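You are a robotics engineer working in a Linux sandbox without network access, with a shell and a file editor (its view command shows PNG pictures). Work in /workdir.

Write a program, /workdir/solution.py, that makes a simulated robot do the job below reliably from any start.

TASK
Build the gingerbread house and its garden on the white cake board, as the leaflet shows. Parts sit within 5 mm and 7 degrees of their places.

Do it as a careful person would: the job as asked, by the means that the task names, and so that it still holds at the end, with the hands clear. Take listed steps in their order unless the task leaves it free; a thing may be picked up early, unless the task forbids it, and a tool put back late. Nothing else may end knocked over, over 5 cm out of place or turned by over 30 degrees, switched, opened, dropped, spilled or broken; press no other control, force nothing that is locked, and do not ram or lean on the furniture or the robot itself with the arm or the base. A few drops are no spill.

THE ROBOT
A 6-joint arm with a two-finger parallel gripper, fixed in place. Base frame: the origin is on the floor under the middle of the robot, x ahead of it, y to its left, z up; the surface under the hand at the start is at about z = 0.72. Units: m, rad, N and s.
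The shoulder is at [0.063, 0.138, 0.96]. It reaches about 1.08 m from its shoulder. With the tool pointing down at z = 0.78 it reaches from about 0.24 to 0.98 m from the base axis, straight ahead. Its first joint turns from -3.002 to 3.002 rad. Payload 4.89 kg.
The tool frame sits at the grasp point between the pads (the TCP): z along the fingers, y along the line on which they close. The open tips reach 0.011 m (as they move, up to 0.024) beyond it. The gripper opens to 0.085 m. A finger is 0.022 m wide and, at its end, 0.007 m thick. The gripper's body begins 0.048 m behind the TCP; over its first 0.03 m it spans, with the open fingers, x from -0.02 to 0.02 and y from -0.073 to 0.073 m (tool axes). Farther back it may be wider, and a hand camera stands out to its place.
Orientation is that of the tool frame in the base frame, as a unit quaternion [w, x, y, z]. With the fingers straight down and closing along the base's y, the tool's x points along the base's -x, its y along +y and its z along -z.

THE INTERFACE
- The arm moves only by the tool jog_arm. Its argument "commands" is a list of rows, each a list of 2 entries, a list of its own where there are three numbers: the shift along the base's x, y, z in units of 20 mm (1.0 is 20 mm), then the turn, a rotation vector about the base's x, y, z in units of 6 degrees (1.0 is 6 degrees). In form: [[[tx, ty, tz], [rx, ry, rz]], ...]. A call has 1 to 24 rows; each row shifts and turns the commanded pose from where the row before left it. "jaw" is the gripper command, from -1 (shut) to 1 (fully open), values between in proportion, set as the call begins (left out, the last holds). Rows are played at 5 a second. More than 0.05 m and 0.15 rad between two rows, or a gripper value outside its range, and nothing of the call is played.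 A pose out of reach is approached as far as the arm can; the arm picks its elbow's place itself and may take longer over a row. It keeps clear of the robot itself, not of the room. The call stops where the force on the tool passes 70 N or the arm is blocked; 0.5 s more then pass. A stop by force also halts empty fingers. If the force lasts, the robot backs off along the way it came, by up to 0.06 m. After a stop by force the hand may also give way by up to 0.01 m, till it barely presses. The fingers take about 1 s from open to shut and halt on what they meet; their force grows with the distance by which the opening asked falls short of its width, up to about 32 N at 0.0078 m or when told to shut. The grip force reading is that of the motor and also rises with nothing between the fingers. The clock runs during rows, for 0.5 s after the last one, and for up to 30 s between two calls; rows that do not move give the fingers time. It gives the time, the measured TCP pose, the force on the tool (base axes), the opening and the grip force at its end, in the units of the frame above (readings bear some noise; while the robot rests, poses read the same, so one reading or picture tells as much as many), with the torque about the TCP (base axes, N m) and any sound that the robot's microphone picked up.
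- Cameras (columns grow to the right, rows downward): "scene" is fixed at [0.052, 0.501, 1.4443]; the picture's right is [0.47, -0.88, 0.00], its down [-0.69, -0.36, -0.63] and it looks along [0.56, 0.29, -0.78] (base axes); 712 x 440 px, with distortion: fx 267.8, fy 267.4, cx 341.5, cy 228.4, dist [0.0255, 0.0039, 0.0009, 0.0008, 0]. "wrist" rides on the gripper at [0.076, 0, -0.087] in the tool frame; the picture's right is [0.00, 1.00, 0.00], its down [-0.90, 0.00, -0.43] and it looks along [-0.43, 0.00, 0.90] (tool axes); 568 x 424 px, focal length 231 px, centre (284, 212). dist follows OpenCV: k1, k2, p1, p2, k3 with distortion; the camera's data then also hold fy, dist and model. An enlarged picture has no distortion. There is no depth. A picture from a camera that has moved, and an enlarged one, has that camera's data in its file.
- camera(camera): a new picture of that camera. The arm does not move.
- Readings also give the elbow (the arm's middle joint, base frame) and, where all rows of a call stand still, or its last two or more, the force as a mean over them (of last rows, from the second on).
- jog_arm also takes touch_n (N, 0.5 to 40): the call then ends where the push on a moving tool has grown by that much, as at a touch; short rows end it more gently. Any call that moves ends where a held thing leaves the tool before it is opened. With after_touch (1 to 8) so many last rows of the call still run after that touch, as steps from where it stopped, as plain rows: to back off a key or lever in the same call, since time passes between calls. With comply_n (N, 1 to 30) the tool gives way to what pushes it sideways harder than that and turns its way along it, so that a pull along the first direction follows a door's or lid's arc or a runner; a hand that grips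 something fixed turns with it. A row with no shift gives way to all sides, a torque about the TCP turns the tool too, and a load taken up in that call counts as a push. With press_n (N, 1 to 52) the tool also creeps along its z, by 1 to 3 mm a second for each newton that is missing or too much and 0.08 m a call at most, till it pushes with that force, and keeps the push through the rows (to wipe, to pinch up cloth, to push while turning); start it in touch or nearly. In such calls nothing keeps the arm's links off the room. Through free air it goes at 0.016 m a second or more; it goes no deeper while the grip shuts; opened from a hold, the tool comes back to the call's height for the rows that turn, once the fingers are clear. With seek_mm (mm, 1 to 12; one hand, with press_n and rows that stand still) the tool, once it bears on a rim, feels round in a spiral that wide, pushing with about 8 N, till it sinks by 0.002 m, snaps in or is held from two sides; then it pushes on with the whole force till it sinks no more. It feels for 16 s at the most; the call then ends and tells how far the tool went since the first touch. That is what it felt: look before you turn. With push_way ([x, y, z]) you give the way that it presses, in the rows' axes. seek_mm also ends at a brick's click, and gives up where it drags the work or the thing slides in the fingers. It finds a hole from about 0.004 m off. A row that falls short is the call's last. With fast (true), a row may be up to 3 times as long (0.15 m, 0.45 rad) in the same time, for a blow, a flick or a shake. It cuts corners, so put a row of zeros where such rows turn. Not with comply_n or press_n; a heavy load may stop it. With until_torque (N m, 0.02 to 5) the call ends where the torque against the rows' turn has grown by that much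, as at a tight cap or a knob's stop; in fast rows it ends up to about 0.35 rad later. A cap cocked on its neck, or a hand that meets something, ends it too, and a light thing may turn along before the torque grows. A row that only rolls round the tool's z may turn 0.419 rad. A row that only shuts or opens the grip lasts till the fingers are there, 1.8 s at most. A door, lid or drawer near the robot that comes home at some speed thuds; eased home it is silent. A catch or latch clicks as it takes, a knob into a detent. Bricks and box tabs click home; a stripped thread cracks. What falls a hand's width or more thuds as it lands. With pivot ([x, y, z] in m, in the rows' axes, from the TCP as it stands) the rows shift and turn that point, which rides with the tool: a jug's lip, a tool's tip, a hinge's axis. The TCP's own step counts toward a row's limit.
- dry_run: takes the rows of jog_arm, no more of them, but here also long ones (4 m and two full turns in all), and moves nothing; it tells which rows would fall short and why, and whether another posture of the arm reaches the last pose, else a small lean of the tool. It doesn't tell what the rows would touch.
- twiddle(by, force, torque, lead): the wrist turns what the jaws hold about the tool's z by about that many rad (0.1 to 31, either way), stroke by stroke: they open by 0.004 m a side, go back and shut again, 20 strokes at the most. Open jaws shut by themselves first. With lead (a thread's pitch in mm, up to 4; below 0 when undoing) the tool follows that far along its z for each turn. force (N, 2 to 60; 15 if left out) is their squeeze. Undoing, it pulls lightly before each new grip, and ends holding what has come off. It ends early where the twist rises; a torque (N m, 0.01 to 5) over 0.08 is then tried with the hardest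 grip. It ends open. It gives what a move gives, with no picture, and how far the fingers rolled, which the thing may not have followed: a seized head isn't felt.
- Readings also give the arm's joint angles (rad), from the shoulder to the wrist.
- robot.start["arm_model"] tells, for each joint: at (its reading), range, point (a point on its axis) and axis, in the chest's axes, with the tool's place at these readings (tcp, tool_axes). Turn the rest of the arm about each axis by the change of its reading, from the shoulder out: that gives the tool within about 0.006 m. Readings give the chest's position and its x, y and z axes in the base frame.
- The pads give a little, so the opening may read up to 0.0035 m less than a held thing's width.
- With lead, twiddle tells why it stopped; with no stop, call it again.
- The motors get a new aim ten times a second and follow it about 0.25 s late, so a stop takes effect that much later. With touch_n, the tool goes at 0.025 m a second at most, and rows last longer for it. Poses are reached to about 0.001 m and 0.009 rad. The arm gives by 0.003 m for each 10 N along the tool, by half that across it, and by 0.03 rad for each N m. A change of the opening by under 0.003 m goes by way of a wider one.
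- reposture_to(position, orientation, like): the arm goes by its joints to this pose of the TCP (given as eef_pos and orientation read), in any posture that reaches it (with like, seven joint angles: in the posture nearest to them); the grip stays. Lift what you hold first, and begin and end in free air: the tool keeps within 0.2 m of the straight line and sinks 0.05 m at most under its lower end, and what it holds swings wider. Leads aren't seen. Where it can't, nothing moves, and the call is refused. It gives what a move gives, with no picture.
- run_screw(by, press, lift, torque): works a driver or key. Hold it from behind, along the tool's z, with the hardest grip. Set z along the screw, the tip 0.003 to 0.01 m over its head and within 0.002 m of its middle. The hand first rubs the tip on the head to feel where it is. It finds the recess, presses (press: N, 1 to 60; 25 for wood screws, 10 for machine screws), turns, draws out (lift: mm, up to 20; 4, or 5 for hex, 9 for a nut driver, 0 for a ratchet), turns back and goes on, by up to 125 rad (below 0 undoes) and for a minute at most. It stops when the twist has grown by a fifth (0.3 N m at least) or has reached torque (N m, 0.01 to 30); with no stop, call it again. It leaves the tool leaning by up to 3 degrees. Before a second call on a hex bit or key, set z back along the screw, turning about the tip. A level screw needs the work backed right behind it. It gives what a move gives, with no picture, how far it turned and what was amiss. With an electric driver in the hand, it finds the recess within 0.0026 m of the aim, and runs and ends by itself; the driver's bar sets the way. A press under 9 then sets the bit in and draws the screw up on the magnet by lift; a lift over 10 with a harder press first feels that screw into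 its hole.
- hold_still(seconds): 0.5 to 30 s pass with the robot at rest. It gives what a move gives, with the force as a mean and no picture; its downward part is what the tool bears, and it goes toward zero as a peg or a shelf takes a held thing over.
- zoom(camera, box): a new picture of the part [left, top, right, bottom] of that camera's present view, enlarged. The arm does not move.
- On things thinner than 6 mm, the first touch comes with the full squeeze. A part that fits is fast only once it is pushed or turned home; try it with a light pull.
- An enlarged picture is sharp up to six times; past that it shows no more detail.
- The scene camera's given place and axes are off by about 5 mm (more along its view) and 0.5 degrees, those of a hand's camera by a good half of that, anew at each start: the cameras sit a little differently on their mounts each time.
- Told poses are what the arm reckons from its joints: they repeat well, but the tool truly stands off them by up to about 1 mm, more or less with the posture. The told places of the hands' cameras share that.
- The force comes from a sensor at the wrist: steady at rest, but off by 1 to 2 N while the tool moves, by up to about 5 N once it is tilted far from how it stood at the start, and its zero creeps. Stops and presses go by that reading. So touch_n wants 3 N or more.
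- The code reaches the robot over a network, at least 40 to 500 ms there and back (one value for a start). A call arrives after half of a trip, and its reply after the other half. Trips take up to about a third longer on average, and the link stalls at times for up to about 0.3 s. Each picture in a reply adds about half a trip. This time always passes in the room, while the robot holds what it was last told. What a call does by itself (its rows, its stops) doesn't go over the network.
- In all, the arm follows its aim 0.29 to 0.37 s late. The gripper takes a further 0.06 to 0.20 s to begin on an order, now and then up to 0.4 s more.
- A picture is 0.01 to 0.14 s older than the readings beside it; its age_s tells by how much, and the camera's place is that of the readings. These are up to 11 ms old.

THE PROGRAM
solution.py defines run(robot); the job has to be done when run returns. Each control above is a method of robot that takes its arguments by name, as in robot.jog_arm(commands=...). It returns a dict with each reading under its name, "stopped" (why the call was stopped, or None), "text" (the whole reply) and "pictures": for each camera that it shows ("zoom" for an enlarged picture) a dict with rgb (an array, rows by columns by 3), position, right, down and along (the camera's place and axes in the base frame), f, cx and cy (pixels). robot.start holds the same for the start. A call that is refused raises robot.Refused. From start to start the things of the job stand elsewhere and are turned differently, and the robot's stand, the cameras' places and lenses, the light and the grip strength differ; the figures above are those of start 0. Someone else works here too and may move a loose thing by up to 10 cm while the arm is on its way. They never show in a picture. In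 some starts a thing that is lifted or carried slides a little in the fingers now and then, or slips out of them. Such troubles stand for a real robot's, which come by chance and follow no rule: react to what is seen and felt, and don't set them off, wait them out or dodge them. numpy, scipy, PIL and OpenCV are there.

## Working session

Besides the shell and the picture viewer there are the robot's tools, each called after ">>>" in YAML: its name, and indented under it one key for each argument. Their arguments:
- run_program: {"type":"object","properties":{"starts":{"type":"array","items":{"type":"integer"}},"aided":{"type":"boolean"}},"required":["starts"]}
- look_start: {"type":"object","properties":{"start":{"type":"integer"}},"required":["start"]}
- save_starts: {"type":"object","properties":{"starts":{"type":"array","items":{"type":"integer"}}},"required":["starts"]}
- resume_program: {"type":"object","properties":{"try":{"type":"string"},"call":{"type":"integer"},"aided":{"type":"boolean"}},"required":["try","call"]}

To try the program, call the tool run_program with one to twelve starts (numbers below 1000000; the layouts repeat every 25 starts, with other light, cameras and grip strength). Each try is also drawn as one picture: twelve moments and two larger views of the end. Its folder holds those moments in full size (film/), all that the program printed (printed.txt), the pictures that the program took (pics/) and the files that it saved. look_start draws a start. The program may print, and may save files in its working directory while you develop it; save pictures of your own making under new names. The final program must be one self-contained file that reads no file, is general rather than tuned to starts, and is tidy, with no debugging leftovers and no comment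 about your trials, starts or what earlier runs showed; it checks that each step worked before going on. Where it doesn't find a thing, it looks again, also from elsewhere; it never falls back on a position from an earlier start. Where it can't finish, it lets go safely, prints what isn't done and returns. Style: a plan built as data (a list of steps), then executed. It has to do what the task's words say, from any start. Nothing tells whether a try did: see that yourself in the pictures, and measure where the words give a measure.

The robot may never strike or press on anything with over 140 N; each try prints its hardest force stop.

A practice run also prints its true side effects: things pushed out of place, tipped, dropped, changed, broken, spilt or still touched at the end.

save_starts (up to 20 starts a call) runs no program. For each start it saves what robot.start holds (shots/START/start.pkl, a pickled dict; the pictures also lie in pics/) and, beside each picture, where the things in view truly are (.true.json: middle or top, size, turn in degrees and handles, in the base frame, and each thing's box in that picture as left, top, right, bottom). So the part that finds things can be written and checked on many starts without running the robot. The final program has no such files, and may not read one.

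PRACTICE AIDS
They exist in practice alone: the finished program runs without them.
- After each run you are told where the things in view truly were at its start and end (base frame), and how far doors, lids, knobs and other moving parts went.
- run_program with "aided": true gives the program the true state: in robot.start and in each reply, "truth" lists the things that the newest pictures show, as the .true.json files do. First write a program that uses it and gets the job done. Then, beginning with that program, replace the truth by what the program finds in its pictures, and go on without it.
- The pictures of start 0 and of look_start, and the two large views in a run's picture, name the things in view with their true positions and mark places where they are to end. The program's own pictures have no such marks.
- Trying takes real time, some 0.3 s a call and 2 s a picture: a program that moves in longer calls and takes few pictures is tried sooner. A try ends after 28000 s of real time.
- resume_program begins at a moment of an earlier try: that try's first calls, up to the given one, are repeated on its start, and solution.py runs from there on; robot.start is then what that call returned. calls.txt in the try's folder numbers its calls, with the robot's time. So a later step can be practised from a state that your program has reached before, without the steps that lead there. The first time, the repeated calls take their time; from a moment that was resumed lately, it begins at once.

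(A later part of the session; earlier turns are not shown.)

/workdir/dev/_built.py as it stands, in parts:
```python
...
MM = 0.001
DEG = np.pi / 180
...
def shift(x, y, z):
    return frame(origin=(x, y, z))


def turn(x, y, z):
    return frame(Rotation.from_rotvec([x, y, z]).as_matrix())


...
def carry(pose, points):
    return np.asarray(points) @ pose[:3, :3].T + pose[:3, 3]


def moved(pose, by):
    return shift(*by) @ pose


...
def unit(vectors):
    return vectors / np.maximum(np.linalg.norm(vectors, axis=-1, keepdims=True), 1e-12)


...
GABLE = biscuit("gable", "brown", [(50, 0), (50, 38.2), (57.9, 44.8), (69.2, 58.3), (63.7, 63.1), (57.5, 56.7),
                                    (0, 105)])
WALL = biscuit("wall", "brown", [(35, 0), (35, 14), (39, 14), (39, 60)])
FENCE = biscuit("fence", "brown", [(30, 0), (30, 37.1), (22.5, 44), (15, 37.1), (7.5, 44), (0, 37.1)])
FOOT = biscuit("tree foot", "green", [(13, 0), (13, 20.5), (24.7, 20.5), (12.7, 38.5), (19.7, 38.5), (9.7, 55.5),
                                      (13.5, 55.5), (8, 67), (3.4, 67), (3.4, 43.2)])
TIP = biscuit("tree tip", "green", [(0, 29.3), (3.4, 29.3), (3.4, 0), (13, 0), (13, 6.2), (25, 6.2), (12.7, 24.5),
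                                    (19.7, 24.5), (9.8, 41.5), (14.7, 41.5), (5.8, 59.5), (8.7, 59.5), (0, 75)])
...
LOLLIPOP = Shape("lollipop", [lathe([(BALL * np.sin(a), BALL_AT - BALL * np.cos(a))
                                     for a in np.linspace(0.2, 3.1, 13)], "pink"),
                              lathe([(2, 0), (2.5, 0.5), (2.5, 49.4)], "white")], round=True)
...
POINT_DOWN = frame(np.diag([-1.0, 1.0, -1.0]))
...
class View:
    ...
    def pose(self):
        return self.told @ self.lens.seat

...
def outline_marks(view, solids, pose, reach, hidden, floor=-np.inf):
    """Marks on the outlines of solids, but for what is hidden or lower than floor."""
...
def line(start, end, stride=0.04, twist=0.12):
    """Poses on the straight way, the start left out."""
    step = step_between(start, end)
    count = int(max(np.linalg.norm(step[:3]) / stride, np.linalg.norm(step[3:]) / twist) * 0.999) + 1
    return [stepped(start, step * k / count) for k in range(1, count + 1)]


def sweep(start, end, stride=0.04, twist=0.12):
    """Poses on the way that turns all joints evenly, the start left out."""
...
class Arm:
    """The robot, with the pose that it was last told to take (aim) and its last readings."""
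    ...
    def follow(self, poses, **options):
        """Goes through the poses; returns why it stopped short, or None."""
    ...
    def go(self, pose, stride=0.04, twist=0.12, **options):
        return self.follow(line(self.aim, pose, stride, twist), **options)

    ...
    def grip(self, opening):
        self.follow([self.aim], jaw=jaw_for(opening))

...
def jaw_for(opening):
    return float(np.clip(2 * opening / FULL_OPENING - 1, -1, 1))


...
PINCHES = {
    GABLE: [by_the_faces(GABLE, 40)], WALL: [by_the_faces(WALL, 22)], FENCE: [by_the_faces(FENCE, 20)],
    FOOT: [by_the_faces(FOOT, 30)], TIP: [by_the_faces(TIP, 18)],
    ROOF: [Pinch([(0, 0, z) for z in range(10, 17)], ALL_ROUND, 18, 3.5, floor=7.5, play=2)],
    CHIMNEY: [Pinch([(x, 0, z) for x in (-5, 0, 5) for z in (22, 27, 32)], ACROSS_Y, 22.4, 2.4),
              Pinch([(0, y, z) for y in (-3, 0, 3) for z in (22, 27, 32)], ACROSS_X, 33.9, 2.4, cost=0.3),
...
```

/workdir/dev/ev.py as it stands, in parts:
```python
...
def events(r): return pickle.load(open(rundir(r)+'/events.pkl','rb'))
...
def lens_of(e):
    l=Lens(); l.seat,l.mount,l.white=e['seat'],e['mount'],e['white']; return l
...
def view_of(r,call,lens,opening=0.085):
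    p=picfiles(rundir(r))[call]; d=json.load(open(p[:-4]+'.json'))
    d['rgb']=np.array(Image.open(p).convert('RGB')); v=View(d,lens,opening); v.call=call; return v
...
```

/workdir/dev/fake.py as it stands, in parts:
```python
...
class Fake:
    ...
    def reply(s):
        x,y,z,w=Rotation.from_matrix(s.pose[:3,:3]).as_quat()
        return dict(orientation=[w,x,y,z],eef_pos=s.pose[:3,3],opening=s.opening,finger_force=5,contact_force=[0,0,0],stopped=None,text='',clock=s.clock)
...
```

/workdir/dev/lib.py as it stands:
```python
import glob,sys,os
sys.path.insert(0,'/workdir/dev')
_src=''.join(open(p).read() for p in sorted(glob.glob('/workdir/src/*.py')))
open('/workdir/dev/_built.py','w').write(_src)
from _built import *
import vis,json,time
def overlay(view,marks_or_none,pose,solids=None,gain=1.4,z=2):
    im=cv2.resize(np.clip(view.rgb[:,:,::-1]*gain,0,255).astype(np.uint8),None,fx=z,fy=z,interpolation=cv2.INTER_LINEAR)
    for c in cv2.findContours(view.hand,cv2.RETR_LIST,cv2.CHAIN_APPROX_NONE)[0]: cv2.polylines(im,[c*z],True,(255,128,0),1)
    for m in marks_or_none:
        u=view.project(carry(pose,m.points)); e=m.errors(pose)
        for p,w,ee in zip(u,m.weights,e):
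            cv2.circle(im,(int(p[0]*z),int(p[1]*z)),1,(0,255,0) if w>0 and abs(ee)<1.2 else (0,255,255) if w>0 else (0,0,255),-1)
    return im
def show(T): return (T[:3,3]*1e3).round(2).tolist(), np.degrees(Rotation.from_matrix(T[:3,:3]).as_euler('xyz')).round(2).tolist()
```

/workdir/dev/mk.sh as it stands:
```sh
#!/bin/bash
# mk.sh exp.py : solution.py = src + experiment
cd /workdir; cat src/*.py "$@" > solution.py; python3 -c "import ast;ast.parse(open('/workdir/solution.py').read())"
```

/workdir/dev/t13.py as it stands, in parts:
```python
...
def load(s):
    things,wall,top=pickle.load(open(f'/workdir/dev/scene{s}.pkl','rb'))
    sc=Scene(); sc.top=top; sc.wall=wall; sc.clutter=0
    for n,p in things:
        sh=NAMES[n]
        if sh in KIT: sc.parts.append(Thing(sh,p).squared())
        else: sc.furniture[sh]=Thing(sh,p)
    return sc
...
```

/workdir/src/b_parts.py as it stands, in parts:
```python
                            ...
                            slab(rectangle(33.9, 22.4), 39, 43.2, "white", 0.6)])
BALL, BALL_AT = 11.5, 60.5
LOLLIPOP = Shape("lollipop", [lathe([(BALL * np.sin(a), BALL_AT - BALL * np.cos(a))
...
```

View /workdir/pics/m.png

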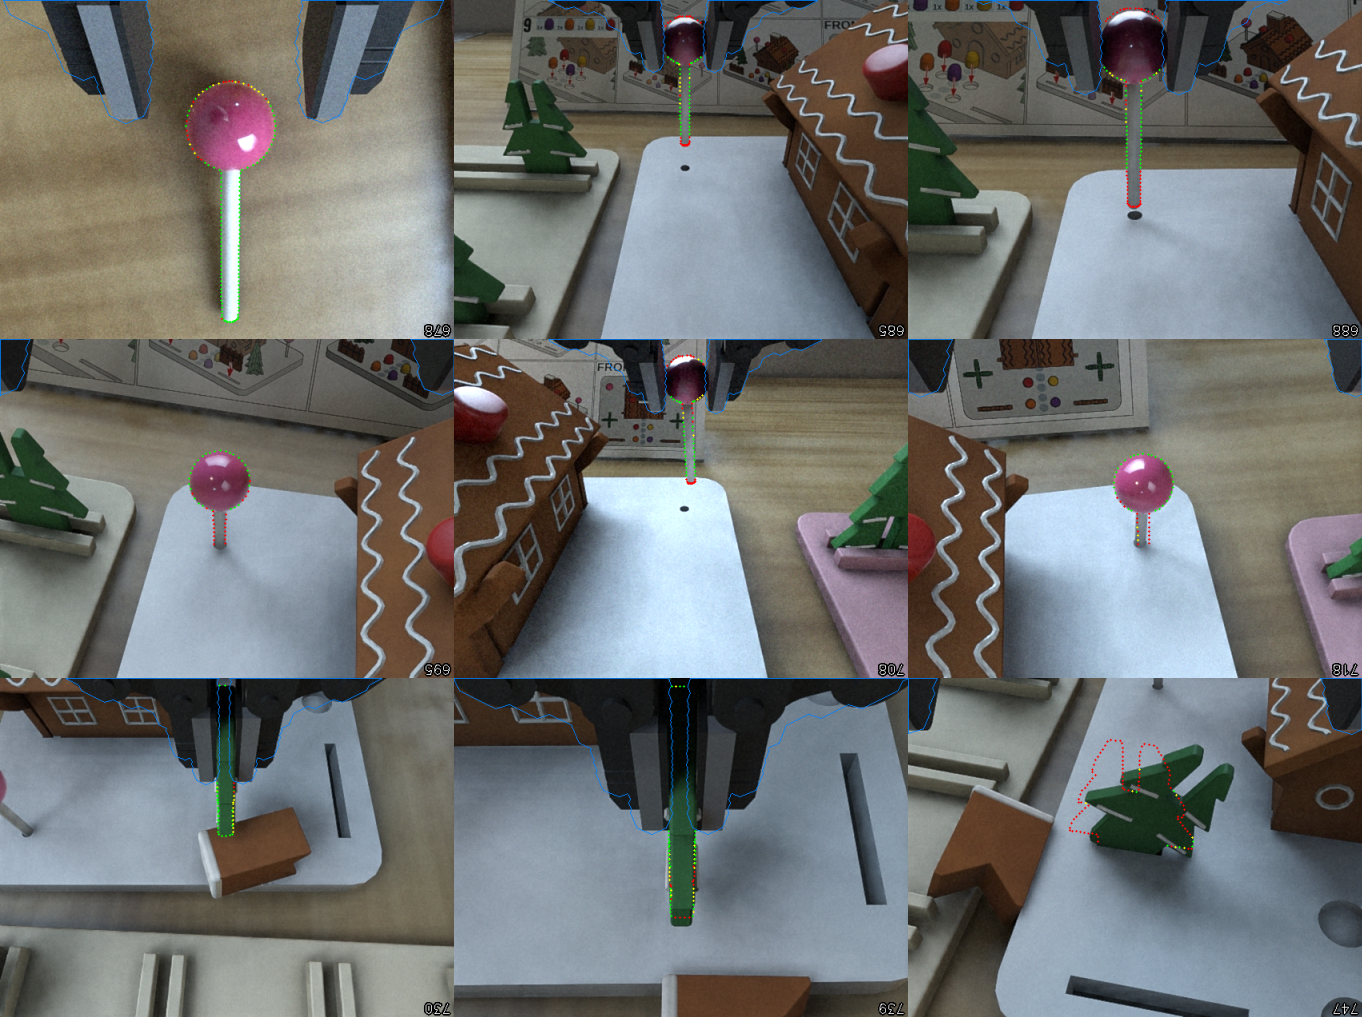

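```bash
cd /workdir; grep -h -A12 '"pink lollipop"' shots/0/pics/*scene*.true.json | tr -d ' \n' | cut -c1-300; echo; grep -n "gumdrop\|fence\|tip" runs/015_start50/log.txt | grep "STEP\|CHECK" | awk -F' c[0-9]' '{print $1}' | cut -c1-100 | uniq -f1 | head -40; grep -n '!!' runs/015_start50/log.txt | head; cat > dev/t15.py <<'EOF'
from ev import *
import _built
E=events('50')
for call in (674,678,697,701,695,718):
    e=[e for e in E if e['kind']=='refit' and e['views'][0][0]==call][0]; v=view_of('50',call,lens_of(e),e['views'][0][1])
    c=carry(e['fitted'],LOLLIPOP.body); m=outline_marks(v,LOLLIPOP.solids[:1],e['fitted'],6,v.hand)[0]; k=m.weights>0.5
    rays=unit(v.rays(m.found[k])); 
    x=least_squares(lambda x:np.arccos(rays@unit(c+[x[0],x[1],0]-v.pose[:3,3]))-x[2],[0,0,0.05],loss='soft_l1',f_scale=0.001).x
    z=0.731 if call not in(695,718) else 0.738-0.013+0.061
    d=unit(c+[x[0],x[1],0]-v.pose[:3,3]); dist=(z-0.0005-v.pose[2,3])/d[2]
    print(call,k.sum(),'radius',round(np.sin(x[2])*dist*1e3,2))
EOF
python3 dev/t15.py
```

```text
{"time_s":0.0,"things":[{"name":"slottedcakeboard","centre":[0.48,0.476,0.729],"size":[0.28,0.22,0.018],"yaw":-43.0,"tilt":0,"foot_top_z":[0.72,0.738],"box":[362,245,484,341]},{"name":"gingerbreadgable","centre":[0.235,0.709,0.781],"size":[0.139,0.006,0.105],"yaw":-45.0,"tilt":0,"foot_top_z":[0.729,

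690:STEP left tree tip
774:   CHECK left tree tip False 0.0 mm 0.0 deg [-111.5, -29.4, 0.0] [0.0, 0.0, -90.0]
775:STEP left tree tip
913:STEP right tree tip
1078:STEP red gumdrop
1096:   CHECK red gumdrop True 0.7 mm 0.3 deg [-24.0, -53.6, -5.6] [0.0, 0.3, 75.1]
1097:STEP yellow gumdrop
1232:STEP orange gumdrop
1379:STEP purple gumdrop
1514:STEP left fence
1681:STEP right fence
697:      !! heard: crash
1302:      !! heard: thud
1521:      !! heard: crash
1582:      !! heard: crash
674 38 radius 11.14
678 50 radius 11.07
697 40 radius 10.98
701 48 radius 10.89
695 27 radius 11.08
718 32 radius 11.18
```

```bash
cd /workdir; L=runs/015_start50/log.txt; (sed -n '690,699p;1078,1096p;1514,1523p;1575,1584p' $L) | grep -v "'jaw': 85\|found \[\]" | cut -c1-175
```

```text
STEP left tree tip c1933 t3722
   refit c1935 tree tip merit 0.95 share 1.00 n 75 moved [0.46, 0.47, -0.58] [0.1, 0.2, 0.7]
   plan cpu 0.4 from [672.0, 364.0, 765.0] up 1.00 lean 0>0 cost 0.17 hold [-0.0, 0.0, 81.9] [180.0, 0.0, 180.0] 
      c1936 t3730 follow 1 {'jaw': 12.0} z 862.0 F [0.5, -0.3, 2.0] open 11.7 sq 0.1 
   refit c1938 tree tip merit 0.98 share 1.00 n 177 moved [-0.62, -0.34, 0.1] [0.4, -0.1, 0.8]
      c1940 t3738 follow 8 {'touch_n': 5} z 809.2 F [0.3, 0.3, 1.0] open 11.7 sq 0.0 
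      c1941 t3739 follow 1 {'jaw': 4.0} z 809.2 F [-0.1, -0.2, 0.9] open 5.9 sq 8.6 
      !! heard: crash
      c1943 t3747 follow 22 {} z 836.8 F [-0.4, -0.1, 1.0] open 3.1 sq 0.1 stopped in row 22: the held thing left the tool; the commanded pose is now the measured on
   TROUBLE Trouble stopped in row 22: the held thing left the tool; the commanded pose is now the measured one
STEP red gumdrop c3290 t6311
   refit c3293 red gumdrop merit 0.93 share 1.00 n 51 moved [-0.68, -0.43, -0.1] [1.7, 1.5, -0.1]
   plan cpu 2.4 from [959.0, 138.0, 729.0] up 1.00 lean 18>20 cost 2.33 hold [0.9, -0.0, 33.4] [180.0, 20.0, 180.0] 
      c3294 t6326 follow 1 {'jaw': 27.8} z 814.8 F [0.5, -0.0, 1.4] open 27.7 sq 0.1 
   refit c3296 red gumdrop merit 0.96 share 1.00 n 110 moved [-0.46, 0.16, 0.07] [0.2, 0.3, -0.5]
      c3298 t6331 follow 7 {'touch_n': 5} z 752.7 F [0.5, 0.0, 1.4] open 27.7 sq 0.1 
      c3299 t6332 follow 1 {'jaw': 15.0} z 752.5 F [0.6, -0.0, 1.4] open 16.8 sq 5.1 
   load c3303 share 0.83 n 25 grip pt [0.43, -0.33, 0.11] turn(tool) [-0.0, 0.1, 0.0] foot(world) [-0.15, -0.48, -0.25]
   board c3303 share 0.51 n 104 [0.99, 1.27, 0.05] [-0.0, -0.0, 0.2] True
      c3305 t6345 follow 5 {'touch_n': 4} z 776.3 F [-0.3, 0.1, 2.4] open 16.8 sq 5.5 
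   load c3306 share 0.84 n 51 grip pt [0.12, -0.17, -0.15] turn(tool) [-0.2, 0.0, 0.1] foot(world) [-0.07, -0.21, 0.1]
   board c3306 share 0.09 n 11 [0.0, 0.0, 0.0] [0.0, 0.0, 0.0] False
      c3308 t6349 follow 9 {'touch_n': 3} z 765.4 F [0.5, -0.1, 2.7] open 16.8 sq 5.9 stopped in row 9: the force on the tool changed by as much as was asked; the commanded po
   release: on board [-24.0, -54.2, -5.3] [0.1, -0.3, 75.0] off [-0.77, -0.39, -0.28] [0.2, -0.2, 0.0]
      c3309 t6350 follow 1 {'jaw': 27.8} z 765.4 F [0.2, 0.0, 2.6] open 27.3 sq 0.0 
   refit c3313 red gumdrop merit 0.86 share 1.00 n 24 moved [-0.36, -0.03, -0.58] [-0.1, 0.2, 0.1]
   board c3313 share 0.09 n 13 [0.0, 0.0, 0.0] [0.0, 0.0, 0.0] False
   CHECK red gumdrop True 0.7 mm 0.3 deg [-24.0, -53.6, -5.6] [0.0, 0.3, 75.1]
STEP left fence c3978 t7638
   refit c3982 fence merit 0.94 share 1.00 n 67 moved [0.08, 1.19, -0.86] [0.6, 0.1, 0.6]
   plan cpu 0.6 from [208.0, 538.0, 750.0] up 1.00 lean 1>0 cost 0.59 hold [-0.0, 0.0, 48.9] [180.0, 0.0, 0.0] 
      c3983 t7651 follow 1 {'jaw': 12.0} z 845.7 F [-0.5, 0.4, 1.5] open 12.5 sq 0.1 
   refit c3985 fence merit 0.93 share 0.96 n 129 moved [-0.53, -0.05, 0.04] [-0.2, 0.1, -0.2]
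      c3987 t7658 follow 8 {'touch_n': 5} z 776.7 F [-0.3, 0.6, 1.1] open 12.5 sq 0.1 
      !! heard: crash
      c3988 t7660 follow 1 {'jaw': 4.0} z 776.6 F [-0.5, 0.4, 1.1] open 8.6 sq 14.2 
   load c3992 share 0.09 n 4 grip pt [0.0, 0.0, 0.0] turn(tool) [0.0, 0.0, 0.0] foot(world) [0.0, 0.0, 0.0]
STEP left fence c4112 t7907
   refit c4115 fence merit 0.94 share 1.00 n 68 moved [0.45, -1.01, -0.11] [0.3, -0.5, -0.1]
   plan cpu 0.5 from [131.0, 615.0, 749.0] up 1.00 lean 1>0 cost 0.59 hold [-0.0, 0.0, 48.9] [180.0, 0.0, 0.0] 
      c4116 t7915 follow 1 {'jaw': 12.0} z 844.8 F [-0.3, 0.2, 1.4] open 12.5 sq 0.1 
   refit c4118 fence merit 0.87 share 0.90 n 120 moved [-0.88, 0.13, 0.07] [-0.2, 0.4, -0.2]
      c4120 t7923 follow 8 {'touch_n': 5} z 776.8 F [-0.2, 0.5, 0.5] open 12.5 sq 0.0 
      !! heard: crash
      c4121 t7925 follow 1 {'jaw': 4.0} z 776.6 F [0.1, 0.4, 0.6] open 8.6 sq 11.4 
   load c4125 share 0.22 n 10 grip pt [0.0, 0.0, 0.0] turn(tool) [0.0, 0.0, 0.0] foot(world) [0.0, 0.0, 0.0]
```

```bash
cd /workdir; sed -i 's/^BALL, BALL_AT = 11.5, 60.5/BALL, BALL_AT = 11, 61/' src/b_parts.py; python3 dev/ev.py 50 3982 3985 3992 4118 4125 93; python3 - <<'EOF'
import json,glob
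d=json.load(open(glob.glob('/workdir/shots/0/pics/*scene*.true.json')[0]))
for t in d['things']:
    if any(k in t['name'] for k in('fence','wall','tree','cream','lolli')): print(t['name'],t['size'],t['centre'])
EOF
grep -n -i "fence" dev/exp*.py | head
```

```text
gingerbread wall [0.078, 0.006, 0.06] [0.172, 0.665, 0.759]
gingerbread fence [0.06, 0.006, 0.044] [0.13, 0.615, 0.751]
tree biscuit foot [0.05, 0.006, 0.067] [0.333, 0.609, 0.762]
tree biscuit tip [0.05, 0.006, 0.075] [0.672, 0.365, 0.766]
pink lollipop [0.023, 0.023, 0.072] [0.837, 0.357, 0.727]
gingerbread wall [0.078, 0.006, 0.06] [0.257, 0.58, 0.759]
gingerbread fence [0.06, 0.006, 0.044] [0.208, 0.537, 0.751]
tree biscuit foot [0.05, 0.006, 0.067] [0.387, 0.662, 0.762]
tree biscuit tip [0.05, 0.006, 0.075] [0.73, 0.307, 0.766]
pink lollipop [0.023, 0.023, 0.072] [0.812, 0.093, 0.727]
dev/exp2.py:11:    for name,x,y,top,pre in (('gable',.235,.709,.105,20),('gable',.288,.762,.105,10),('wall',.172,.665,.06,20),('fence',.13,.615,.044,10),('foot',.333,.609,.06,14),('tip',.672,.365,.075,14)):
```

View /workdir/pics/m.png

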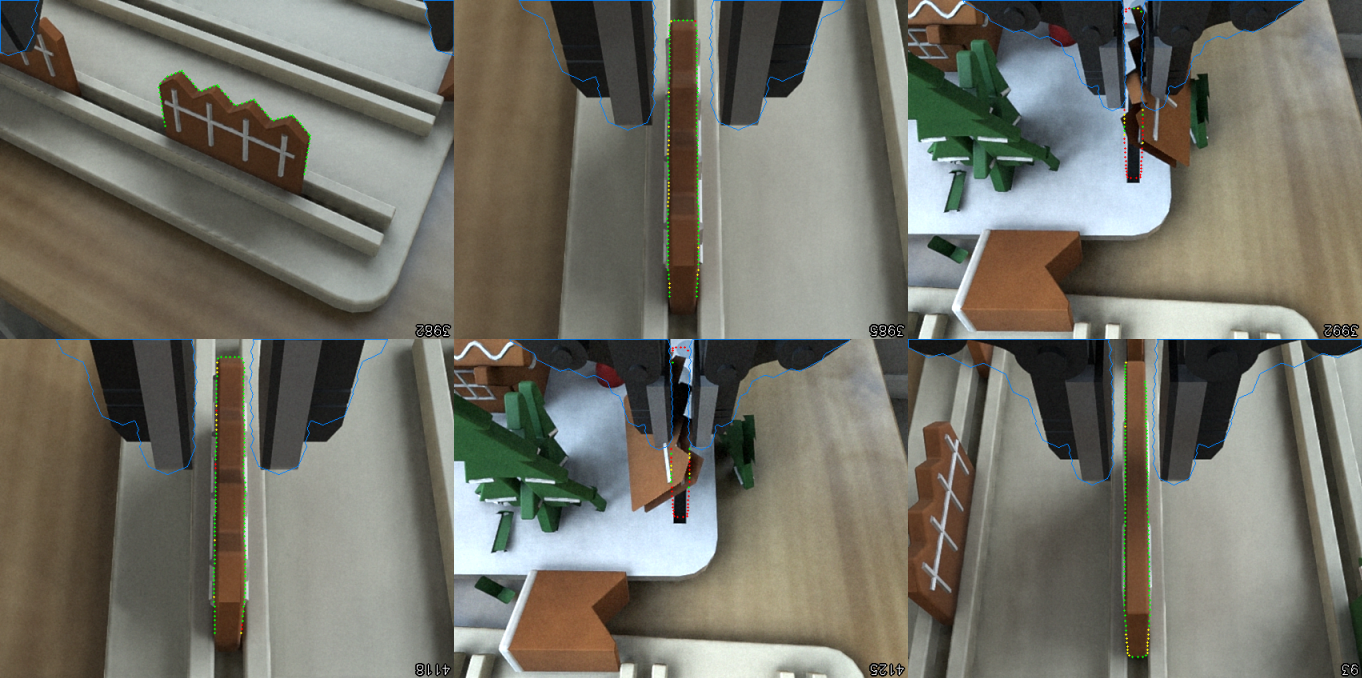

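```bash
cd /workdir; ls runs; cat dev/exp2.py | head -30; for r in runs/00[1-4]*; do echo $r; cat $r/log.txt 2>/dev/null| cut -c1-110 | head -60; done | grep -v "^ *$" | head -100
```

```text
002_start1
004_start0
005_start0
006_start0
007_start0
008_start25
008_start26
008_start27
008_start28
008_start29
008_start30
008_start31
008_start32
008_start33
009_start0
010_start0
011_start0
012_start0
013_start0
014_start34
014_start37
014_start39
014_start42
014_start43
014_start44
014_start45
014_start47
015_start50

def heard(arm):
    return [l for l in arm.reply['text'].split('\n') if 'heard' in l]
def jaw(arm,mm,rows=1):
    arm.follow([arm.aim]*rows,jaw=mm/42.5-1)
    log('   ask',mm,'open',round(arm.opening*1e3,1),'F',arm.reply['finger_force'],arm.force.round(1),heard(arm))
    return heard(arm)
def run(robot):
    arm=start0(robot)
    for mm in (40,20,12,9,6,3,9,5,9,4,9,2,9,1): jaw(arm,mm)
    for name,x,y,top,pre in (('gable',.235,.709,.105,20),('gable',.288,.762,.105,10),('wall',.172,.665,.06,20),('fence',.13,.615,.044,10),('foot',.333,.609,.06,14),('tip',.672,.365,.075,14)):
        G=at(x+.0008,y+.0006,.7285,-45); deep=0.04 if name=='gable' else 0.02
        g=G@shift(0,0,top-deep+0.024)@POINT_DOWN
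        hop(arm,moved(g,(0,0,.05)),0.93); log(name); arm.follow([arm.aim],jaw=20/42.5-1); arm.go(g,0.01)
        for mm in (6,5,4,3,2,1,0.3):
            arm.follow([arm.aim],jaw=pre/42.5-1)
            if jaw(arm,mm,3): break
        arm.follow([arm.aim],jaw=20/42.5-1)
    for name,g,w in (('roof',at(.622,.259,.729+.008+.024,-45),17),('chimney',at(.879,.298,.763-.015+.024,-37),22),('gumdrop',at(.959,.139,.724+.024,0),18)):
        g=g@POINT_DOWN
        if name=='gumdrop': g=g@shift(0,0,0.017)@turn(0,-0.35,0)@shift(0,0,-0.017)
        log(name,joints_for(g)); hop(arm,moved(g,(0,0,.05)),0.88); arm.follow([arm.aim],jaw=35/42.5-1); arm.go(g,0.01)
        for mm in (0,1,2,3,4,5,6,8):
            arm.follow([arm.aim],jaw=(w+8)/42.5-1)
            if jaw(arm,w-mm,3): break
        arm.follow([arm.aim],jaw=35/42.5-1); arm.picture(carry(g,[[-.03,-.03,0.02],[.03,.03,0.02]]))
runs/002_start1
runs/004_start0
```

```bash
cd /workdir; for r in runs/009_start0 runs/010_start0 runs/011_start0; do echo $r; cat $r/log.txt $r/printed.txt 2>/dev/null | grep -B1 -A7 "^fence\|^foot\|^tip\|^wall" | cut -c1-90 | head -42; done; grep -l "fence" dev/exp*.py; grep -c . runs/0{09,10,11,12,13}*/log.txt
```

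```text
runs/009_start0
runs/010_start0
   ask 2 open 3.2 F 26.3 [-0.6  0.5  0. ] ['heard: crash']
wall
   ask 6 open 6.1 F 0.1 [-0.1  0.2  0.4] []
   ask 5 open 6.1 F 4.9 [-0.1  0.4  0.2] []
   ask 4 open 6.1 F 6.1 [-0.1  0.4  0.1] []
   ask 3 open 2.6 F 0.0 [-0.1  0.5  0.2] ['heard: crash']
fence
   ask 6 open 6.4 F 0.1 [-0.2  0.2  0.5] []
   ask 5 open 6.1 F 3.4 [-0.1  0.5  0.3] []
   ask 4 open 6.1 F 6.3 [0.  0.2 0.4] []
   ask 3 open 6.1 F 12.1 [0.  0.  0.5] []
   ask 2 open 6.1 F 30.8 [0.  0.1 0.6] ['heard: crash']
foot
   ask 6 open 6.1 F 0.1 [-0.2  0.2  0.4] []
   ask 5 open 6.1 F 5.7 [-0.1  0.2  0.2] []
   ask 4 open 6.1 F 6.7 [-0.4 -0.   0.4] []
   ask 3 open 6.1 F 31.3 [-0.4  0.1  0.3] ['heard: crash']
tip
   ask 6 open 6.1 F 0.6 [-0.2  0.3  0.7] []
   ask 5 open 6.1 F 6.1 [-0.1  0.2  0.6] []
   ask 4 open 6.1 F 6.1 [ 0.  -0.1  0.6] []
   ask 3 open 6.1 F 31.1 [0.1 0.1 0.6] ['heard: crash']
roof [0.21356945 0.63279757 1.8079708  2.44076836 1.57079633 0.99896762]
   ask 17 open 17.6 F 1.1 [0.3 0.4 0.8] []
   ask 16 open 17.6 F 3.9 [0.2 0.2 0.5] []
runs/011_start0
dev/exp2.py
runs/009_start0/log.txt:54
runs/010_start0/log.txt:72
runs/011_start0/log.txt:41
runs/012_start0/log.txt:43
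runs/013_start0/log.txt:34
```

```bash
cd /workdir; rm -rf runs/015_start50/pics/[1-9][0-9][0-9][0-9]_*; cat > dev/exp7.py <<'EOF'

LOG=open('log.txt','w')
def log(*a):
    print(*a,file=LOG); LOG.flush()
import time
def run(robot):
    t0=time.time(); arm=Arm(robot)
    def hop(pose,z):
        a=moved(arm.aim,(0,0,max(0,z-arm.aim[2,3]))); b=moved(pose,(0,0,max(0,z-pose[2,3])))
        arm.follow(line(arm.aim,a)+sweep(a,b)+line(b,pose))
    for k,(sh,x,y) in enumerate(((FENCE,.1303,.6146),(FENCE,.208,.5365),(WALL,.1728,.6648),(WALL,.2574,.5796),(GABLE,.235,.7084),(FOOT,.3336,.6088),(TIP,.6718,.364),(TIP,.7302,.3062))):
        pin=PINCHES[sh][0]; g=shift(x,y,.7285)@turn(0,0,-45*DEG)@shift(0,0,pin.spots[:,2].min()-0.0026+0.0244)@POINT_DOWN
        hop(moved(g,(0,0,.06)),0.92); arm.grip(0.012); arm.go(g,0.01); out=[]; broke=False
        for mm in (5.3,4.9,4.5,4.1,3.7,3.3):
            row=[]
            for rep in range(3):
                arm.grip((12,12,mm+3.2)[rep]*MM); arm.follow([arm.aim]*(1,2,1)[rep],jaw=mm/42.5-1); row.append('%.1f'%arm.squeeze)
                if 'heard' in arm.reply['text']: broke=True; row[-1]+='X'; break
            out.append('%.1f: '%mm+' '.join(row))
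            if broke: break
        log(sh.name,' | '.join(out)); arm.grip(0.02)
    log('real',time.time()-t0,'sim',arm.reply['clock'])
EOF
dev/mk.sh dev/exp7.py
```

```text
(no output)
```

>>> run_program:
  starts: [50,75,100]

```text
start 50: the program ran to its end; ended at 201 s after 122 calls; force stops 0; side effects: gb gable0 broken; gb wall0 broken; gb trunk0 broken; gb tip0 broken; gb fence0 broken; gb wall1 broken; picture: runs/016_start50/film.png
truly, at the start (base frame, m): slotted cake board middle [0.48, 0.476, 0.729], turned -43.0 degrees; gingerbread gable middle [0.235, 0.709, 0.781], turned -45.0 degrees; gingerbread wall middle [0.172, 0.665, 0.759], turned -45.0 degrees; gingerbread roof middle [0.622, 0.259, 0.738], turned -45.0 degrees; gingerbread fence middle [0.13, 0.615, 0.751], turned -45.0 degrees; tree biscuit foot middle [0.333, 0.609, 0.762], turned -45.0 degrees; tree biscuit tip middle [0.672, 0.365, 0.766], turned -45.0 degrees; pink lollipop middle [0.837, 0.357, 0.727], turned -18.0 degrees; gingerbread gable middle [0.288, 0.762, 0.781], turned -45.0 degrees; gingerbread wall middle [0.257, 0.58, 0.759], turned -45.0 degrees; gingerbread roof middle [0.702, 0.18, 0.738], turned -45.0 degrees; gingerbread fence middle [0.208, 0.537, 0.751], turned -45.0 degrees; tree biscuit foot middle [0.387, 0.662, 0.762], turned -45.0 degrees; tree biscuit tip middle [0.73, 0.307, 0.766], turned -45.0 degrees; pink lollipop middle [0.812, 0.093, 0.727], turned -56.0 degrees; gingerbread chimney middle [0.879, 0.298, 0.741], turned 143.0 degrees
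truly, at the end (base frame, m): slotted cake board middle [0.48, 0.476, 0.729], turned -43.0 degrees; gingerbread gable middle [0.235, 0.708, 0.781], turned -45.0 degrees; gingerbread wall middle [-7.425, -4.596, -59.97], turned -45.0 degrees; gingerbread roof middle [0.622, 0.259, 0.738], turned -45.0 degrees; gingerbread fence middle [-10.253, -1.768, -59.978], turned -45.0 degrees; tree biscuit foot middle [0.333, 0.609, 0.762], turned -45.0 degrees; tree biscuit tip middle [0.672, 0.364, 0.766], turned -45.0 degrees; pink lollipop middle [0.837, 0.357, 0.727], turned -18.0 degrees; gingerbread gable middle [0.288, 0.762, 0.781], turned -45.0 degrees; gingerbread wall middle [0.257, 0.58, 0.759], turned -45.0 degrees; gingerbread roof middle [0.702, 0.18, 0.738], turned -45.0 degrees; gingerbread fence middle [-15.203, 3.182, -59.978], turned -45.0 degrees; tree biscuit foot middle [0.387, 0.662, 0.763], turned -45.0 degrees; tree biscuit tip middle [0.731, 0.307, 0.767], turned -45.0 degrees; pink lollipop middle [0.812, 0.093, 0.727], turned -56.0 degrees; gingerbread chimney middle [0.879, 0.298, 0.741], turned 143.0 degrees

start 75: the program ran to its end; ended at 313 s after 226 calls; force stops 0; side effects: gb gable0 broken; gb wall0 broken; gb trunk0 broken; gb tip0 broken; gb fence0 broken; gb wall1 broken; picture: runs/016_start75/film.png
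truly, at the start (base frame, m): slotted cake board middle [0.48, 0.476, 0.729], turned -43.0 degrees; gingerbread gable middle [0.235, 0.709, 0.781], turned -45.0 degrees; gingerbread wall middle [0.172, 0.665, 0.759], turned -45.0 degrees; gingerbread roof middle [0.622, 0.259, 0.738], turned -45.0 degrees; gingerbread fence middle [0.13, 0.615, 0.751], turned -45.0 degrees; tree biscuit foot middle [0.333, 0.609, 0.762], turned -45.0 degrees; tree biscuit tip middle [0.672, 0.365, 0.766], turned -45.0 degrees; pink lollipop middle [0.837, 0.357, 0.727], turned -18.0 degrees; gingerbread gable middle [0.288, 0.762, 0.781], turned -45.0 degrees; gingerbread wall middle [0.257, 0.58, 0.759], turned -45.0 degrees; gingerbread roof middle [0.702, 0.18, 0.738], turned -45.0 degrees; gingerbread fence middle [0.208, 0.537, 0.751], turned -45.0 degrees; tree biscuit foot middle [0.387, 0.662, 0.762], turned -45.0 degrees; tree biscuit tip middle [0.73, 0.307, 0.766], turned -45.0 degrees; pink lollipop middle [0.812, 0.093, 0.727], turned -56.0 degrees; gingerbread chimney middle [0.879, 0.298, 0.741], turned 143.0 degrees
truly, at the end (base frame, m): slotted cake board middle [0.48, 0.476, 0.729], turned -43.0 degrees; gingerbread gable middle [0.235, 0.709, 0.781], turned -45.0 degrees; gingerbread wall middle [-7.425, -4.596, -59.97], turned -45.0 degrees; gingerbread roof middle [0.622, 0.259, 0.738], turned -45.0 degrees; gingerbread fence middle [-10.253, -1.768, -59.978], turned -45.0 degrees; tree biscuit foot middle [0.334, 0.609, 0.763], turned -45.0 degrees; tree biscuit tip middle [0.672, 0.365, 0.766], turned -45.0 degrees; pink lollipop middle [0.837, 0.357, 0.727], turned -18.0 degrees; gingerbread gable middle [0.288, 0.762, 0.781], turned -45.0 degrees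; gingerbread wall middle [0.257, 0.58, 0.759], turned -45.0 degrees; gingerbread roof middle [0.702, 0.18, 0.738], turned -45.0 degrees; gingerbread fence middle [-15.203, 3.182, -59.978], turned -45.0 degrees; tree biscuit foot middle [0.387, 0.662, 0.763], turned -45.0 degrees; tree biscuit tip middle [0.73, 0.306, 0.767], turned -45.0 degrees; pink lollipop middle [0.812, 0.093, 0.727], turned -56.0 degrees; gingerbread chimney middle [0.879, 0.298, 0.741], turned 143.0 degrees

start 100: the program ran to its end; ended at 293 s after 184 calls; force stops 0; side effects: gb gable0 broken; gb wall0 broken; gb trunk0 broken; gb tip0 broken; gb fence0 broken; gb wall1 broken; picture: runs/016_start100/film.png
truly, at the start (base frame, m): slotted cake board middle [0.48, 0.476, 0.729], turned -43.0 degrees; gingerbread gable middle [0.235, 0.709, 0.781], turned -45.0 degrees; gingerbread wall middle [0.172, 0.665, 0.759], turned -45.0 degrees; gingerbread roof middle [0.622, 0.259, 0.738], turned -45.0 degrees; gingerbread fence middle [0.13, 0.615, 0.751], turned -45.0 degrees; tree biscuit foot middle [0.333, 0.609, 0.762], turned -45.0 degrees; tree biscuit tip middle [0.672, 0.365, 0.766], turned -45.0 degrees; pink lollipop middle [0.837, 0.357, 0.727], turned -18.0 degrees; gingerbread gable middle [0.288, 0.762, 0.781], turned -45.0 degrees; gingerbread wall middle [0.257, 0.58, 0.759], turned -45.0 degrees; gingerbread roof middle [0.702, 0.18, 0.738], turned -45.0 degrees; gingerbread fence middle [0.208, 0.537, 0.751], turned -45.0 degrees; tree biscuit foot middle [0.387, 0.662, 0.762], turned -45.0 degrees; tree biscuit tip middle [0.73, 0.307, 0.766], turned -45.0 degrees; pink lollipop middle [0.812, 0.093, 0.727], turned -56.0 degrees; gingerbread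 chimney middle [0.879, 0.298, 0.741], turned 143.0 degrees
truly, at the end (base frame, m): slotted cake board middle [0.48, 0.476, 0.729], turned -43.0 degrees; gingerbread gable middle [0.235, 0.708, 0.781], turned -45.0 degrees; gingerbread wall middle [-7.425, -4.596, -59.97], turned -45.0 degrees; gingerbread roof middle [0.622, 0.259, 0.738], turned -45.0 degrees; gingerbread fence middle [-10.253, -1.768, -59.978], turned -45.0 degrees; tree biscuit foot middle [0.333, 0.609, 0.763], turned -45.0 degrees; tree biscuit tip middle [0.672, 0.364, 0.766], turned -45.0 degrees; pink lollipop middle [0.837, 0.357, 0.727], turned -18.0 degrees; gingerbread gable middle [0.288, 0.762, 0.781], turned -45.0 degrees; gingerbread wall middle [0.257, 0.58, 0.759], turned -45.0 degrees; gingerbread roof middle [0.702, 0.18, 0.738], turned -45.0 degrees; gingerbread fence middle [-15.203, 3.182, -59.978], turned -45.0 degrees; tree biscuit foot middle [0.387, 0.662, 0.763], turned -45.0 degrees; tree biscuit tip middle [0.731, 0.306, 0.766], turned -45.0 degrees; pink lollipop middle [0.812, 0.093, 0.727], turned -56.0 degrees; yellow gumdrop middle [0.736, 0.051, 0.73], turned -40.0 degrees
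```

```bash
cd /workdir; cat runs/016*/log.txt
```

```text
fence 5.3: 0.7 0.0 0.1 | 4.9: 5.7 7.1 7.5 | 4.5: 6.6 7.2 7.4 | 4.1: 37.8X
fence 5.3: 0.7 0.3 0.1 | 4.9: 5.6 7.0 7.0 | 4.5: 7.4 7.0 5.8 | 4.1: 22.1X
wall 5.3: 2.9 0.1 1.7 | 4.9: 7.1 3.8 6.6 | 4.5: 7.0 7.3 7.4 | 4.1: 0.1X
wall 5.3: 0.3 0.0 0.0 | 4.9: 4.7 6.7 37.2X
gable 5.3: 1.9 0.1 5.2 | 4.9: 7.5 7.6 5.8 | 4.5: 7.5 7.3 6.2 | 4.1: 37.7X
tree foot 5.3: 3.7 0.3 5.2 | 4.9: 7.1 3.7 7.4 | 4.5: 7.6 7.8 7.9 | 4.1: 38.4X
tree tip 5.3: 0.2 0.0 3.9 | 4.9: 7.5 6.9 7.9 | 4.5: 7.9 7.8 7.6 | 4.1: 38.4X
tree tip 5.3: 0.4 0.0 5.4 | 4.9: 7.9 7.6 7.1 | 4.5: 7.6 7.2 8.3 | 4.1: 33.9X
real 437.8144543170929 sim 292.8
fence 5.3: 4.2 0.0 4.4 | 4.9: 8.4X
fence 5.3: 2.5 0.1 2.6 | 4.9: 6.2 8.4X
wall 5.3: 2.0 0.0 0.1 | 4.9: 5.4 0.2X
wall 5.3: 0.3 1.5 2.9 | 4.9: 2.8X
gable 5.3: 0.6 0.0 2.7 | 4.9: 3.1 5.6 5.8 | 4.5: 6.1 6.2 3.6 | 4.1: 6.5 5.8 3.9 | 3.7: 6.0 6.2 30.9X
tree foot 5.3: 0.5 0.0 4.4 | 4.9: 3.3X
tree tip 5.3: 0.5 0.1 5.2 | 4.9: 3.0X
tree tip 5.3: 1.3 0.0 5.4 | 4.9: 3.0X
real 316.63626170158386 sim 200.8
fence 5.3: 1.6 0.3 0.1 | 4.9: 4.3 6.2 5.6 | 4.5: 5.5 5.2 6.4 | 4.1: 5.9 5.8 6.0 | 3.7: 32.0X
fence 5.3: 1.2 0.2 0.1 | 4.9: 4.9 6.3 4.9 | 4.5: 5.6 6.3 5.3 | 4.1: 6.3 5.9 6.0 | 3.7: 16.6X
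wall 5.3: 0.6 0.1 0.6 | 4.9: 6.5 5.5 5.5 | 4.5: 6.6 5.7 5.3 | 4.1: 6.1 5.8 5.6 | 3.7: 0.0X
wall 5.3: 3.4 0.3 4.5 | 4.9: 5.5 5.8 6.1 | 4.5: 5.5 6.1 5.6 | 4.1: 5.7 5.8 5.1 | 3.7: 30.9X
gable 5.3: 0.3 0.0 4.8 | 4.9: 5.6 5.8 5.2 | 4.5: 5.9 5.1 4.5 | 4.1: 5.9 6.3 5.2 | 3.7: 30.4X
tree foot 5.3: 0.6 2.6 0.0 | 4.9: 5.1 6.0 5.7 | 4.5: 6.1 6.1 6.7 | 4.1: 6.0 6.7 7.3 | 3.7: 31.2X
tree tip 5.3: 0.1 0.0 4.9 | 4.9: 6.0 5.7 5.9 | 4.5: 6.4 6.7 6.3 | 4.1: 6.1 5.8 9.2 | 3.7: 31.3X
tree tip 5.3: 0.2 0.1 4.4 | 4.9: 6.1 6.4 31.5X
real 472.19279885292053 sim 313.0
```

```bash
cd /workdir; awk '{ if ($1=="ask") printf "%s>%s/%s%s  ", $2,$4,$6,(index($0,"crash")?"X":""); else printf "\n%s: ", $1 }' runs/010_start0/log.txt; echo; echo; cut -c1-120 runs/009_start0/log.txt | grep -i "ask\|jaw\|open" | head -24; python3 - <<'EOF'
import pickle
d=pickle.load(open('/workdir/shots/0/start.pkl','rb')); print([k for k in d]); print(d['text'][:1500])
EOF
```

```text
40>40.6/0.1  20>19.5/0.0  12>11.5/0.0  9>8.3/0.1  6>5.8/0.1  3>2.6/0.0  9>9.3/0.0  5>4.8/0.0  9>9.3/0.1  4>4.8/0.0  9>9.3/0.0  2>2.9/0.1  9>9.6/0.1  1>0.0/25.9  
gable: 6>6.1/0.4  5>6.1/4.8  4>6.1/5.7  3>3.2/26.6X  
gable: 6>6.1/1.0  5>6.1/0.7  4>6.1/6.2  3>6.1/11.8  2>3.2/26.3X  
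wall: 6>6.1/0.1  5>6.1/4.9  4>6.1/6.1  3>2.6/0.0X  
fence: 6>6.4/0.1  5>6.1/3.4  4>6.1/6.3  3>6.1/12.1  2>6.1/30.8X  
foot: 6>6.1/0.1  5>6.1/5.7  4>6.1/6.7  3>6.1/31.3X  
tip: 6>6.1/0.6  5>6.1/6.1  4>6.1/6.1  3>6.1/31.1X  
roof: 17>17.6/1.1  16>17.6/3.9  15>17.6/5.4  14>17.6/8.7  13>17.6/12.2  12>17.6/15.7  11>17.6/18.5X  
chimney: 22>22.7/1.2  21>22.7/5.6  20>22.7/5.8  19>22.7/12.5  18>22.7/15.6  17>22.7/18.5  16>22.7/18.8  14>22.7/31.5X  
gumdrop: 18>17.6/0.0  17>17.3/1.7  16>17.3/2.4  15>17.3/4.5  14>16.6/8.2  13>16.6/11.5  12>16.3/15.0  10>16.3/19.9  

opening: 0.0032
opening: 0.0032
opening: 0.0032
['stopped', 'text', 'clock', 'eef_pos', 'orientation', 'contact_force', 'torque', 'opening', 'finger_force', 'joint angles', 'elbow', 'chest position', 'chest axes', 'pictures', 'arm_model']
clock: 0.0
eef_pos: [0.5749, 0.121, 0.9645]
orientation: [0.0, 0.001, 1.0, 0.0]
contact_force: [0.0, 0.0, 0.0]
torque: [0.0, 0.0, 0.0]
opening: 0.0851
finger_force: 0.0
joint angles: [-0.024, 0.143, 0.0, 1.888, 2.03, 1.571, -0.024]
elbow: [0.12, 0.0051, 1.3812]
chest position: [0.0, 0.0002, 0.96]
chest axes: [[1.0, 0.0, 0.0], [0.0, 1.0, 0.0], [0.0, 0.0, 1.0]]
```

```bash
cd /workdir; cat > dev/exp8.py <<'EOF'

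LOG=open('log.txt','w')
def log(*a):
    print(*a,file=LOG); LOG.flush()
import time
def run(robot):
    t0=time.time(); arm=Arm(robot)
    def hop(pose,z):
        a=moved(arm.aim,(0,0,max(0,z-arm.aim[2,3]))); b=moved(pose,(0,0,max(0,z-pose[2,3])))
        arm.follow(line(arm.aim,a)+sweep(a,b)+line(b,pose))
    def rd(): return '%.1f/%.1f%s'%(arm.opening*1e3,arm.squeeze,'X' if 'heard' in arm.reply['text'] else '')
    g=shift(.816,.0975,.7215+.0244)@turn(0,0,38*DEG)@POINT_DOWN
    hop(moved(g,(0,0,.06)),0.92); arm.grip(0.016); arm.go(g,0.01); out=[]
    for mm in (4.4,3.7,3,2):
        arm.grip(mm*MM); out.append('%.1f: '%mm+rd()); arm.grip(0.012)
    log('stick',*out)
    P=((TIP,.7302,.3062,4.4,0,0,30),(TIP,.6718,.364,4.4,0,2.5,14),(FOOT,.387,.6622,5.1,0,0,12),(FOOT,.3336,.6088,4.4,9,0,14),(GABLE,.288,.762,4.4,0,0,12),(GABLE,.235,.7084,3,6,0,14),
       (WALL,.1728,.6648,4.4,0,0,12),(WALL,.2574,.5796,4.4,6,0,14),(FENCE,.208,.5365,4.4,0,0,12),(FENCE,.1303,.6146,4.4,6,0,14))
    for sh,x,y,mm,yaw,side,pre in P:
        pin=PINCHES[sh][0]; g=shift(x,y,.7285)@turn(0,0,-45*DEG)@shift(0,0,pin.spots[:,2].min()-0.0026+0.0244)@POINT_DOWN
        askew=g@shift(0,side*MM,0)@turn(0,0,yaw*DEG)
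        hop(moved(askew,(0,0,.06)),0.92); arm.grip(pre*MM); arm.go(askew,0.01); out=[]
        for rep in range(4):
            arm.grip(mm*MM); s=rd()
            if (yaw or side) and 'X' not in s:
                s+='(T%.2f)'%arm.reply['torque'][2]; arm.go(g,1*MM,3*DEG); s+='>'+rd()
            out.append(s)
            if 'X' in s: break
            arm.follow([askew]*2,jaw=jaw_for(pre*MM))
        log('%-9s ask %.1f yaw %d side %.1f pre %d:'%(sh.name,mm,yaw,side,pre),*out); arm.grip(0.02)
    log('real',time.time()-t0,'sim',arm.reply['clock'])
EOF
dev/mk.sh dev/exp8.py
```

```text
(no output)
```

>>> run_program:
  starts: [50,125]

```text
start 50: the program ran to its end; ended at 232 s after 141 calls; force stops 0; side effects: gb gable0 broken; gb lolly1 broken; picture: runs/017_start50/film.png
truly, at the start (base frame, m): slotted cake board middle [0.48, 0.476, 0.729], turned -43.0 degrees; gingerbread gable middle [0.235, 0.709, 0.781], turned -45.0 degrees; gingerbread wall middle [0.172, 0.665, 0.759], turned -45.0 degrees; gingerbread roof middle [0.622, 0.259, 0.738], turned -45.0 degrees; gingerbread fence middle [0.13, 0.615, 0.751], turned -45.0 degrees; tree biscuit foot middle [0.333, 0.609, 0.762], turned -45.0 degrees; tree biscuit tip middle [0.672, 0.365, 0.766], turned -45.0 degrees; pink lollipop middle [0.837, 0.357, 0.727], turned -18.0 degrees; gingerbread gable middle [0.288, 0.762, 0.781], turned -45.0 degrees; gingerbread wall middle [0.257, 0.58, 0.759], turned -45.0 degrees; gingerbread roof middle [0.702, 0.18, 0.738], turned -45.0 degrees; gingerbread fence middle [0.208, 0.537, 0.751], turned -45.0 degrees; tree biscuit foot middle [0.387, 0.662, 0.762], turned -45.0 degrees; tree biscuit tip middle [0.73, 0.307, 0.766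], turned -45.0 degrees; pink lollipop middle [0.812, 0.093, 0.727], turned -56.0 degrees; gingerbread chimney middle [0.879, 0.298, 0.741], turned 143.0 degrees
truly, at the end (base frame, m): slotted cake board middle [0.48, 0.476, 0.729], turned -43.0 degrees; gingerbread gable middle [-6.718, -5.303, -59.948], turned -46.0 degrees; gingerbread wall middle [0.173, 0.665, 0.759], turned -45.0 degrees; gingerbread roof middle [0.622, 0.259, 0.738], turned -45.0 degrees; gingerbread fence middle [0.13, 0.616, 0.751], turned -46.0 degrees; tree biscuit foot middle [0.334, 0.609, 0.762], turned -45.0 degrees; tree biscuit tip middle [0.67, 0.366, 0.766], turned -45.0 degrees; pink lollipop middle [0.837, 0.357, 0.727], turned -18.0 degrees; gingerbread gable middle [0.288, 0.761, 0.781], turned -45.0 degrees; gingerbread wall middle [0.257, 0.58, 0.759], turned -45.0 degrees; gingerbread roof middle [0.702, 0.18, 0.738], turned -45.0 degrees; gingerbread fence middle [0.207, 0.537, 0.751], turned -45.0 degrees; tree biscuit foot middle [0.387, 0.662, 0.763], turned -45.0 degrees; tree biscuit tip middle [0.73, 0.307, 0.766], turned -45.0 degrees; pink lollipop middle [0.811, 0.094, 0.727], turned -53.0 degrees; gingerbread chimney middle [0.879, 0.298, 0.741], turned 143.0 degrees

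start 125: the program ran to its end; ended at 232 s after 151 calls; force stops 0; side effects: none; picture: runs/017_start125/film.png
truly, at the start (base frame, m): slotted cake board middle [0.48, 0.476, 0.729], turned -43.0 degrees; gingerbread gable middle [0.235, 0.709, 0.781], turned -45.0 degrees; gingerbread wall middle [0.172, 0.665, 0.759], turned -45.0 degrees; gingerbread roof middle [0.622, 0.259, 0.738], turned -45.0 degrees; gingerbread fence middle [0.13, 0.615, 0.751], turned -45.0 degrees; tree biscuit foot middle [0.333, 0.609, 0.762], turned -45.0 degrees; tree biscuit tip middle [0.672, 0.365, 0.766], turned -45.0 degrees; pink lollipop middle [0.837, 0.357, 0.727], turned -18.0 degrees; gingerbread gable middle [0.288, 0.762, 0.781], turned -45.0 degrees; gingerbread wall middle [0.257, 0.58, 0.759], turned -45.0 degrees; gingerbread roof middle [0.702, 0.18, 0.738], turned -45.0 degrees; gingerbread fence middle [0.208, 0.537, 0.751], turned -45.0 degrees; tree biscuit foot middle [0.387, 0.662, 0.762], turned -45.0 degrees; tree biscuit tip middle [0.73, 0.307, 0.766], turned -45.0 degrees; pink lollipop middle [0.812, 0.093, 0.727], turned -56.0 degrees; gingerbread chimney middle [0.879, 0.298, 0.741], turned 143.0 degrees
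truly, at the end (base frame, m): slotted cake board middle [0.48, 0.476, 0.729], turned -43.0 degrees; gingerbread gable middle [0.235, 0.708, 0.781], turned -45.0 degrees; gingerbread wall middle [0.173, 0.665, 0.759], turned -45.0 degrees; gingerbread roof middle [0.622, 0.259, 0.738], turned -45.0 degrees; gingerbread fence middle [0.13, 0.616, 0.751], turned -46.0 degrees; tree biscuit foot middle [0.333, 0.609, 0.762], turned -45.0 degrees; tree biscuit tip middle [0.672, 0.365, 0.766], turned -45.0 degrees; pink lollipop middle [0.837, 0.357, 0.727], turned -18.0 degrees; gingerbread gable middle [0.288, 0.761, 0.781], turned -45.0 degrees; gingerbread wall middle [0.257, 0.58, 0.759], turned -46.0 degrees; gingerbread roof middle [0.702, 0.18, 0.738], turned -45.0 degrees; gingerbread fence middle [0.207, 0.537, 0.751], turned -45.0 degrees; tree biscuit foot middle [0.387, 0.662, 0.763], turned -45.0 degrees; tree biscuit tip middle [0.73, 0.307, 0.766], turned -45.0 degrees; pink lollipop middle [0.811, 0.094, 0.727], turned -54.0 degrees; gingerbread chimney middle [0.879, 0.298, 0.741], turned 143.0 degrees
```

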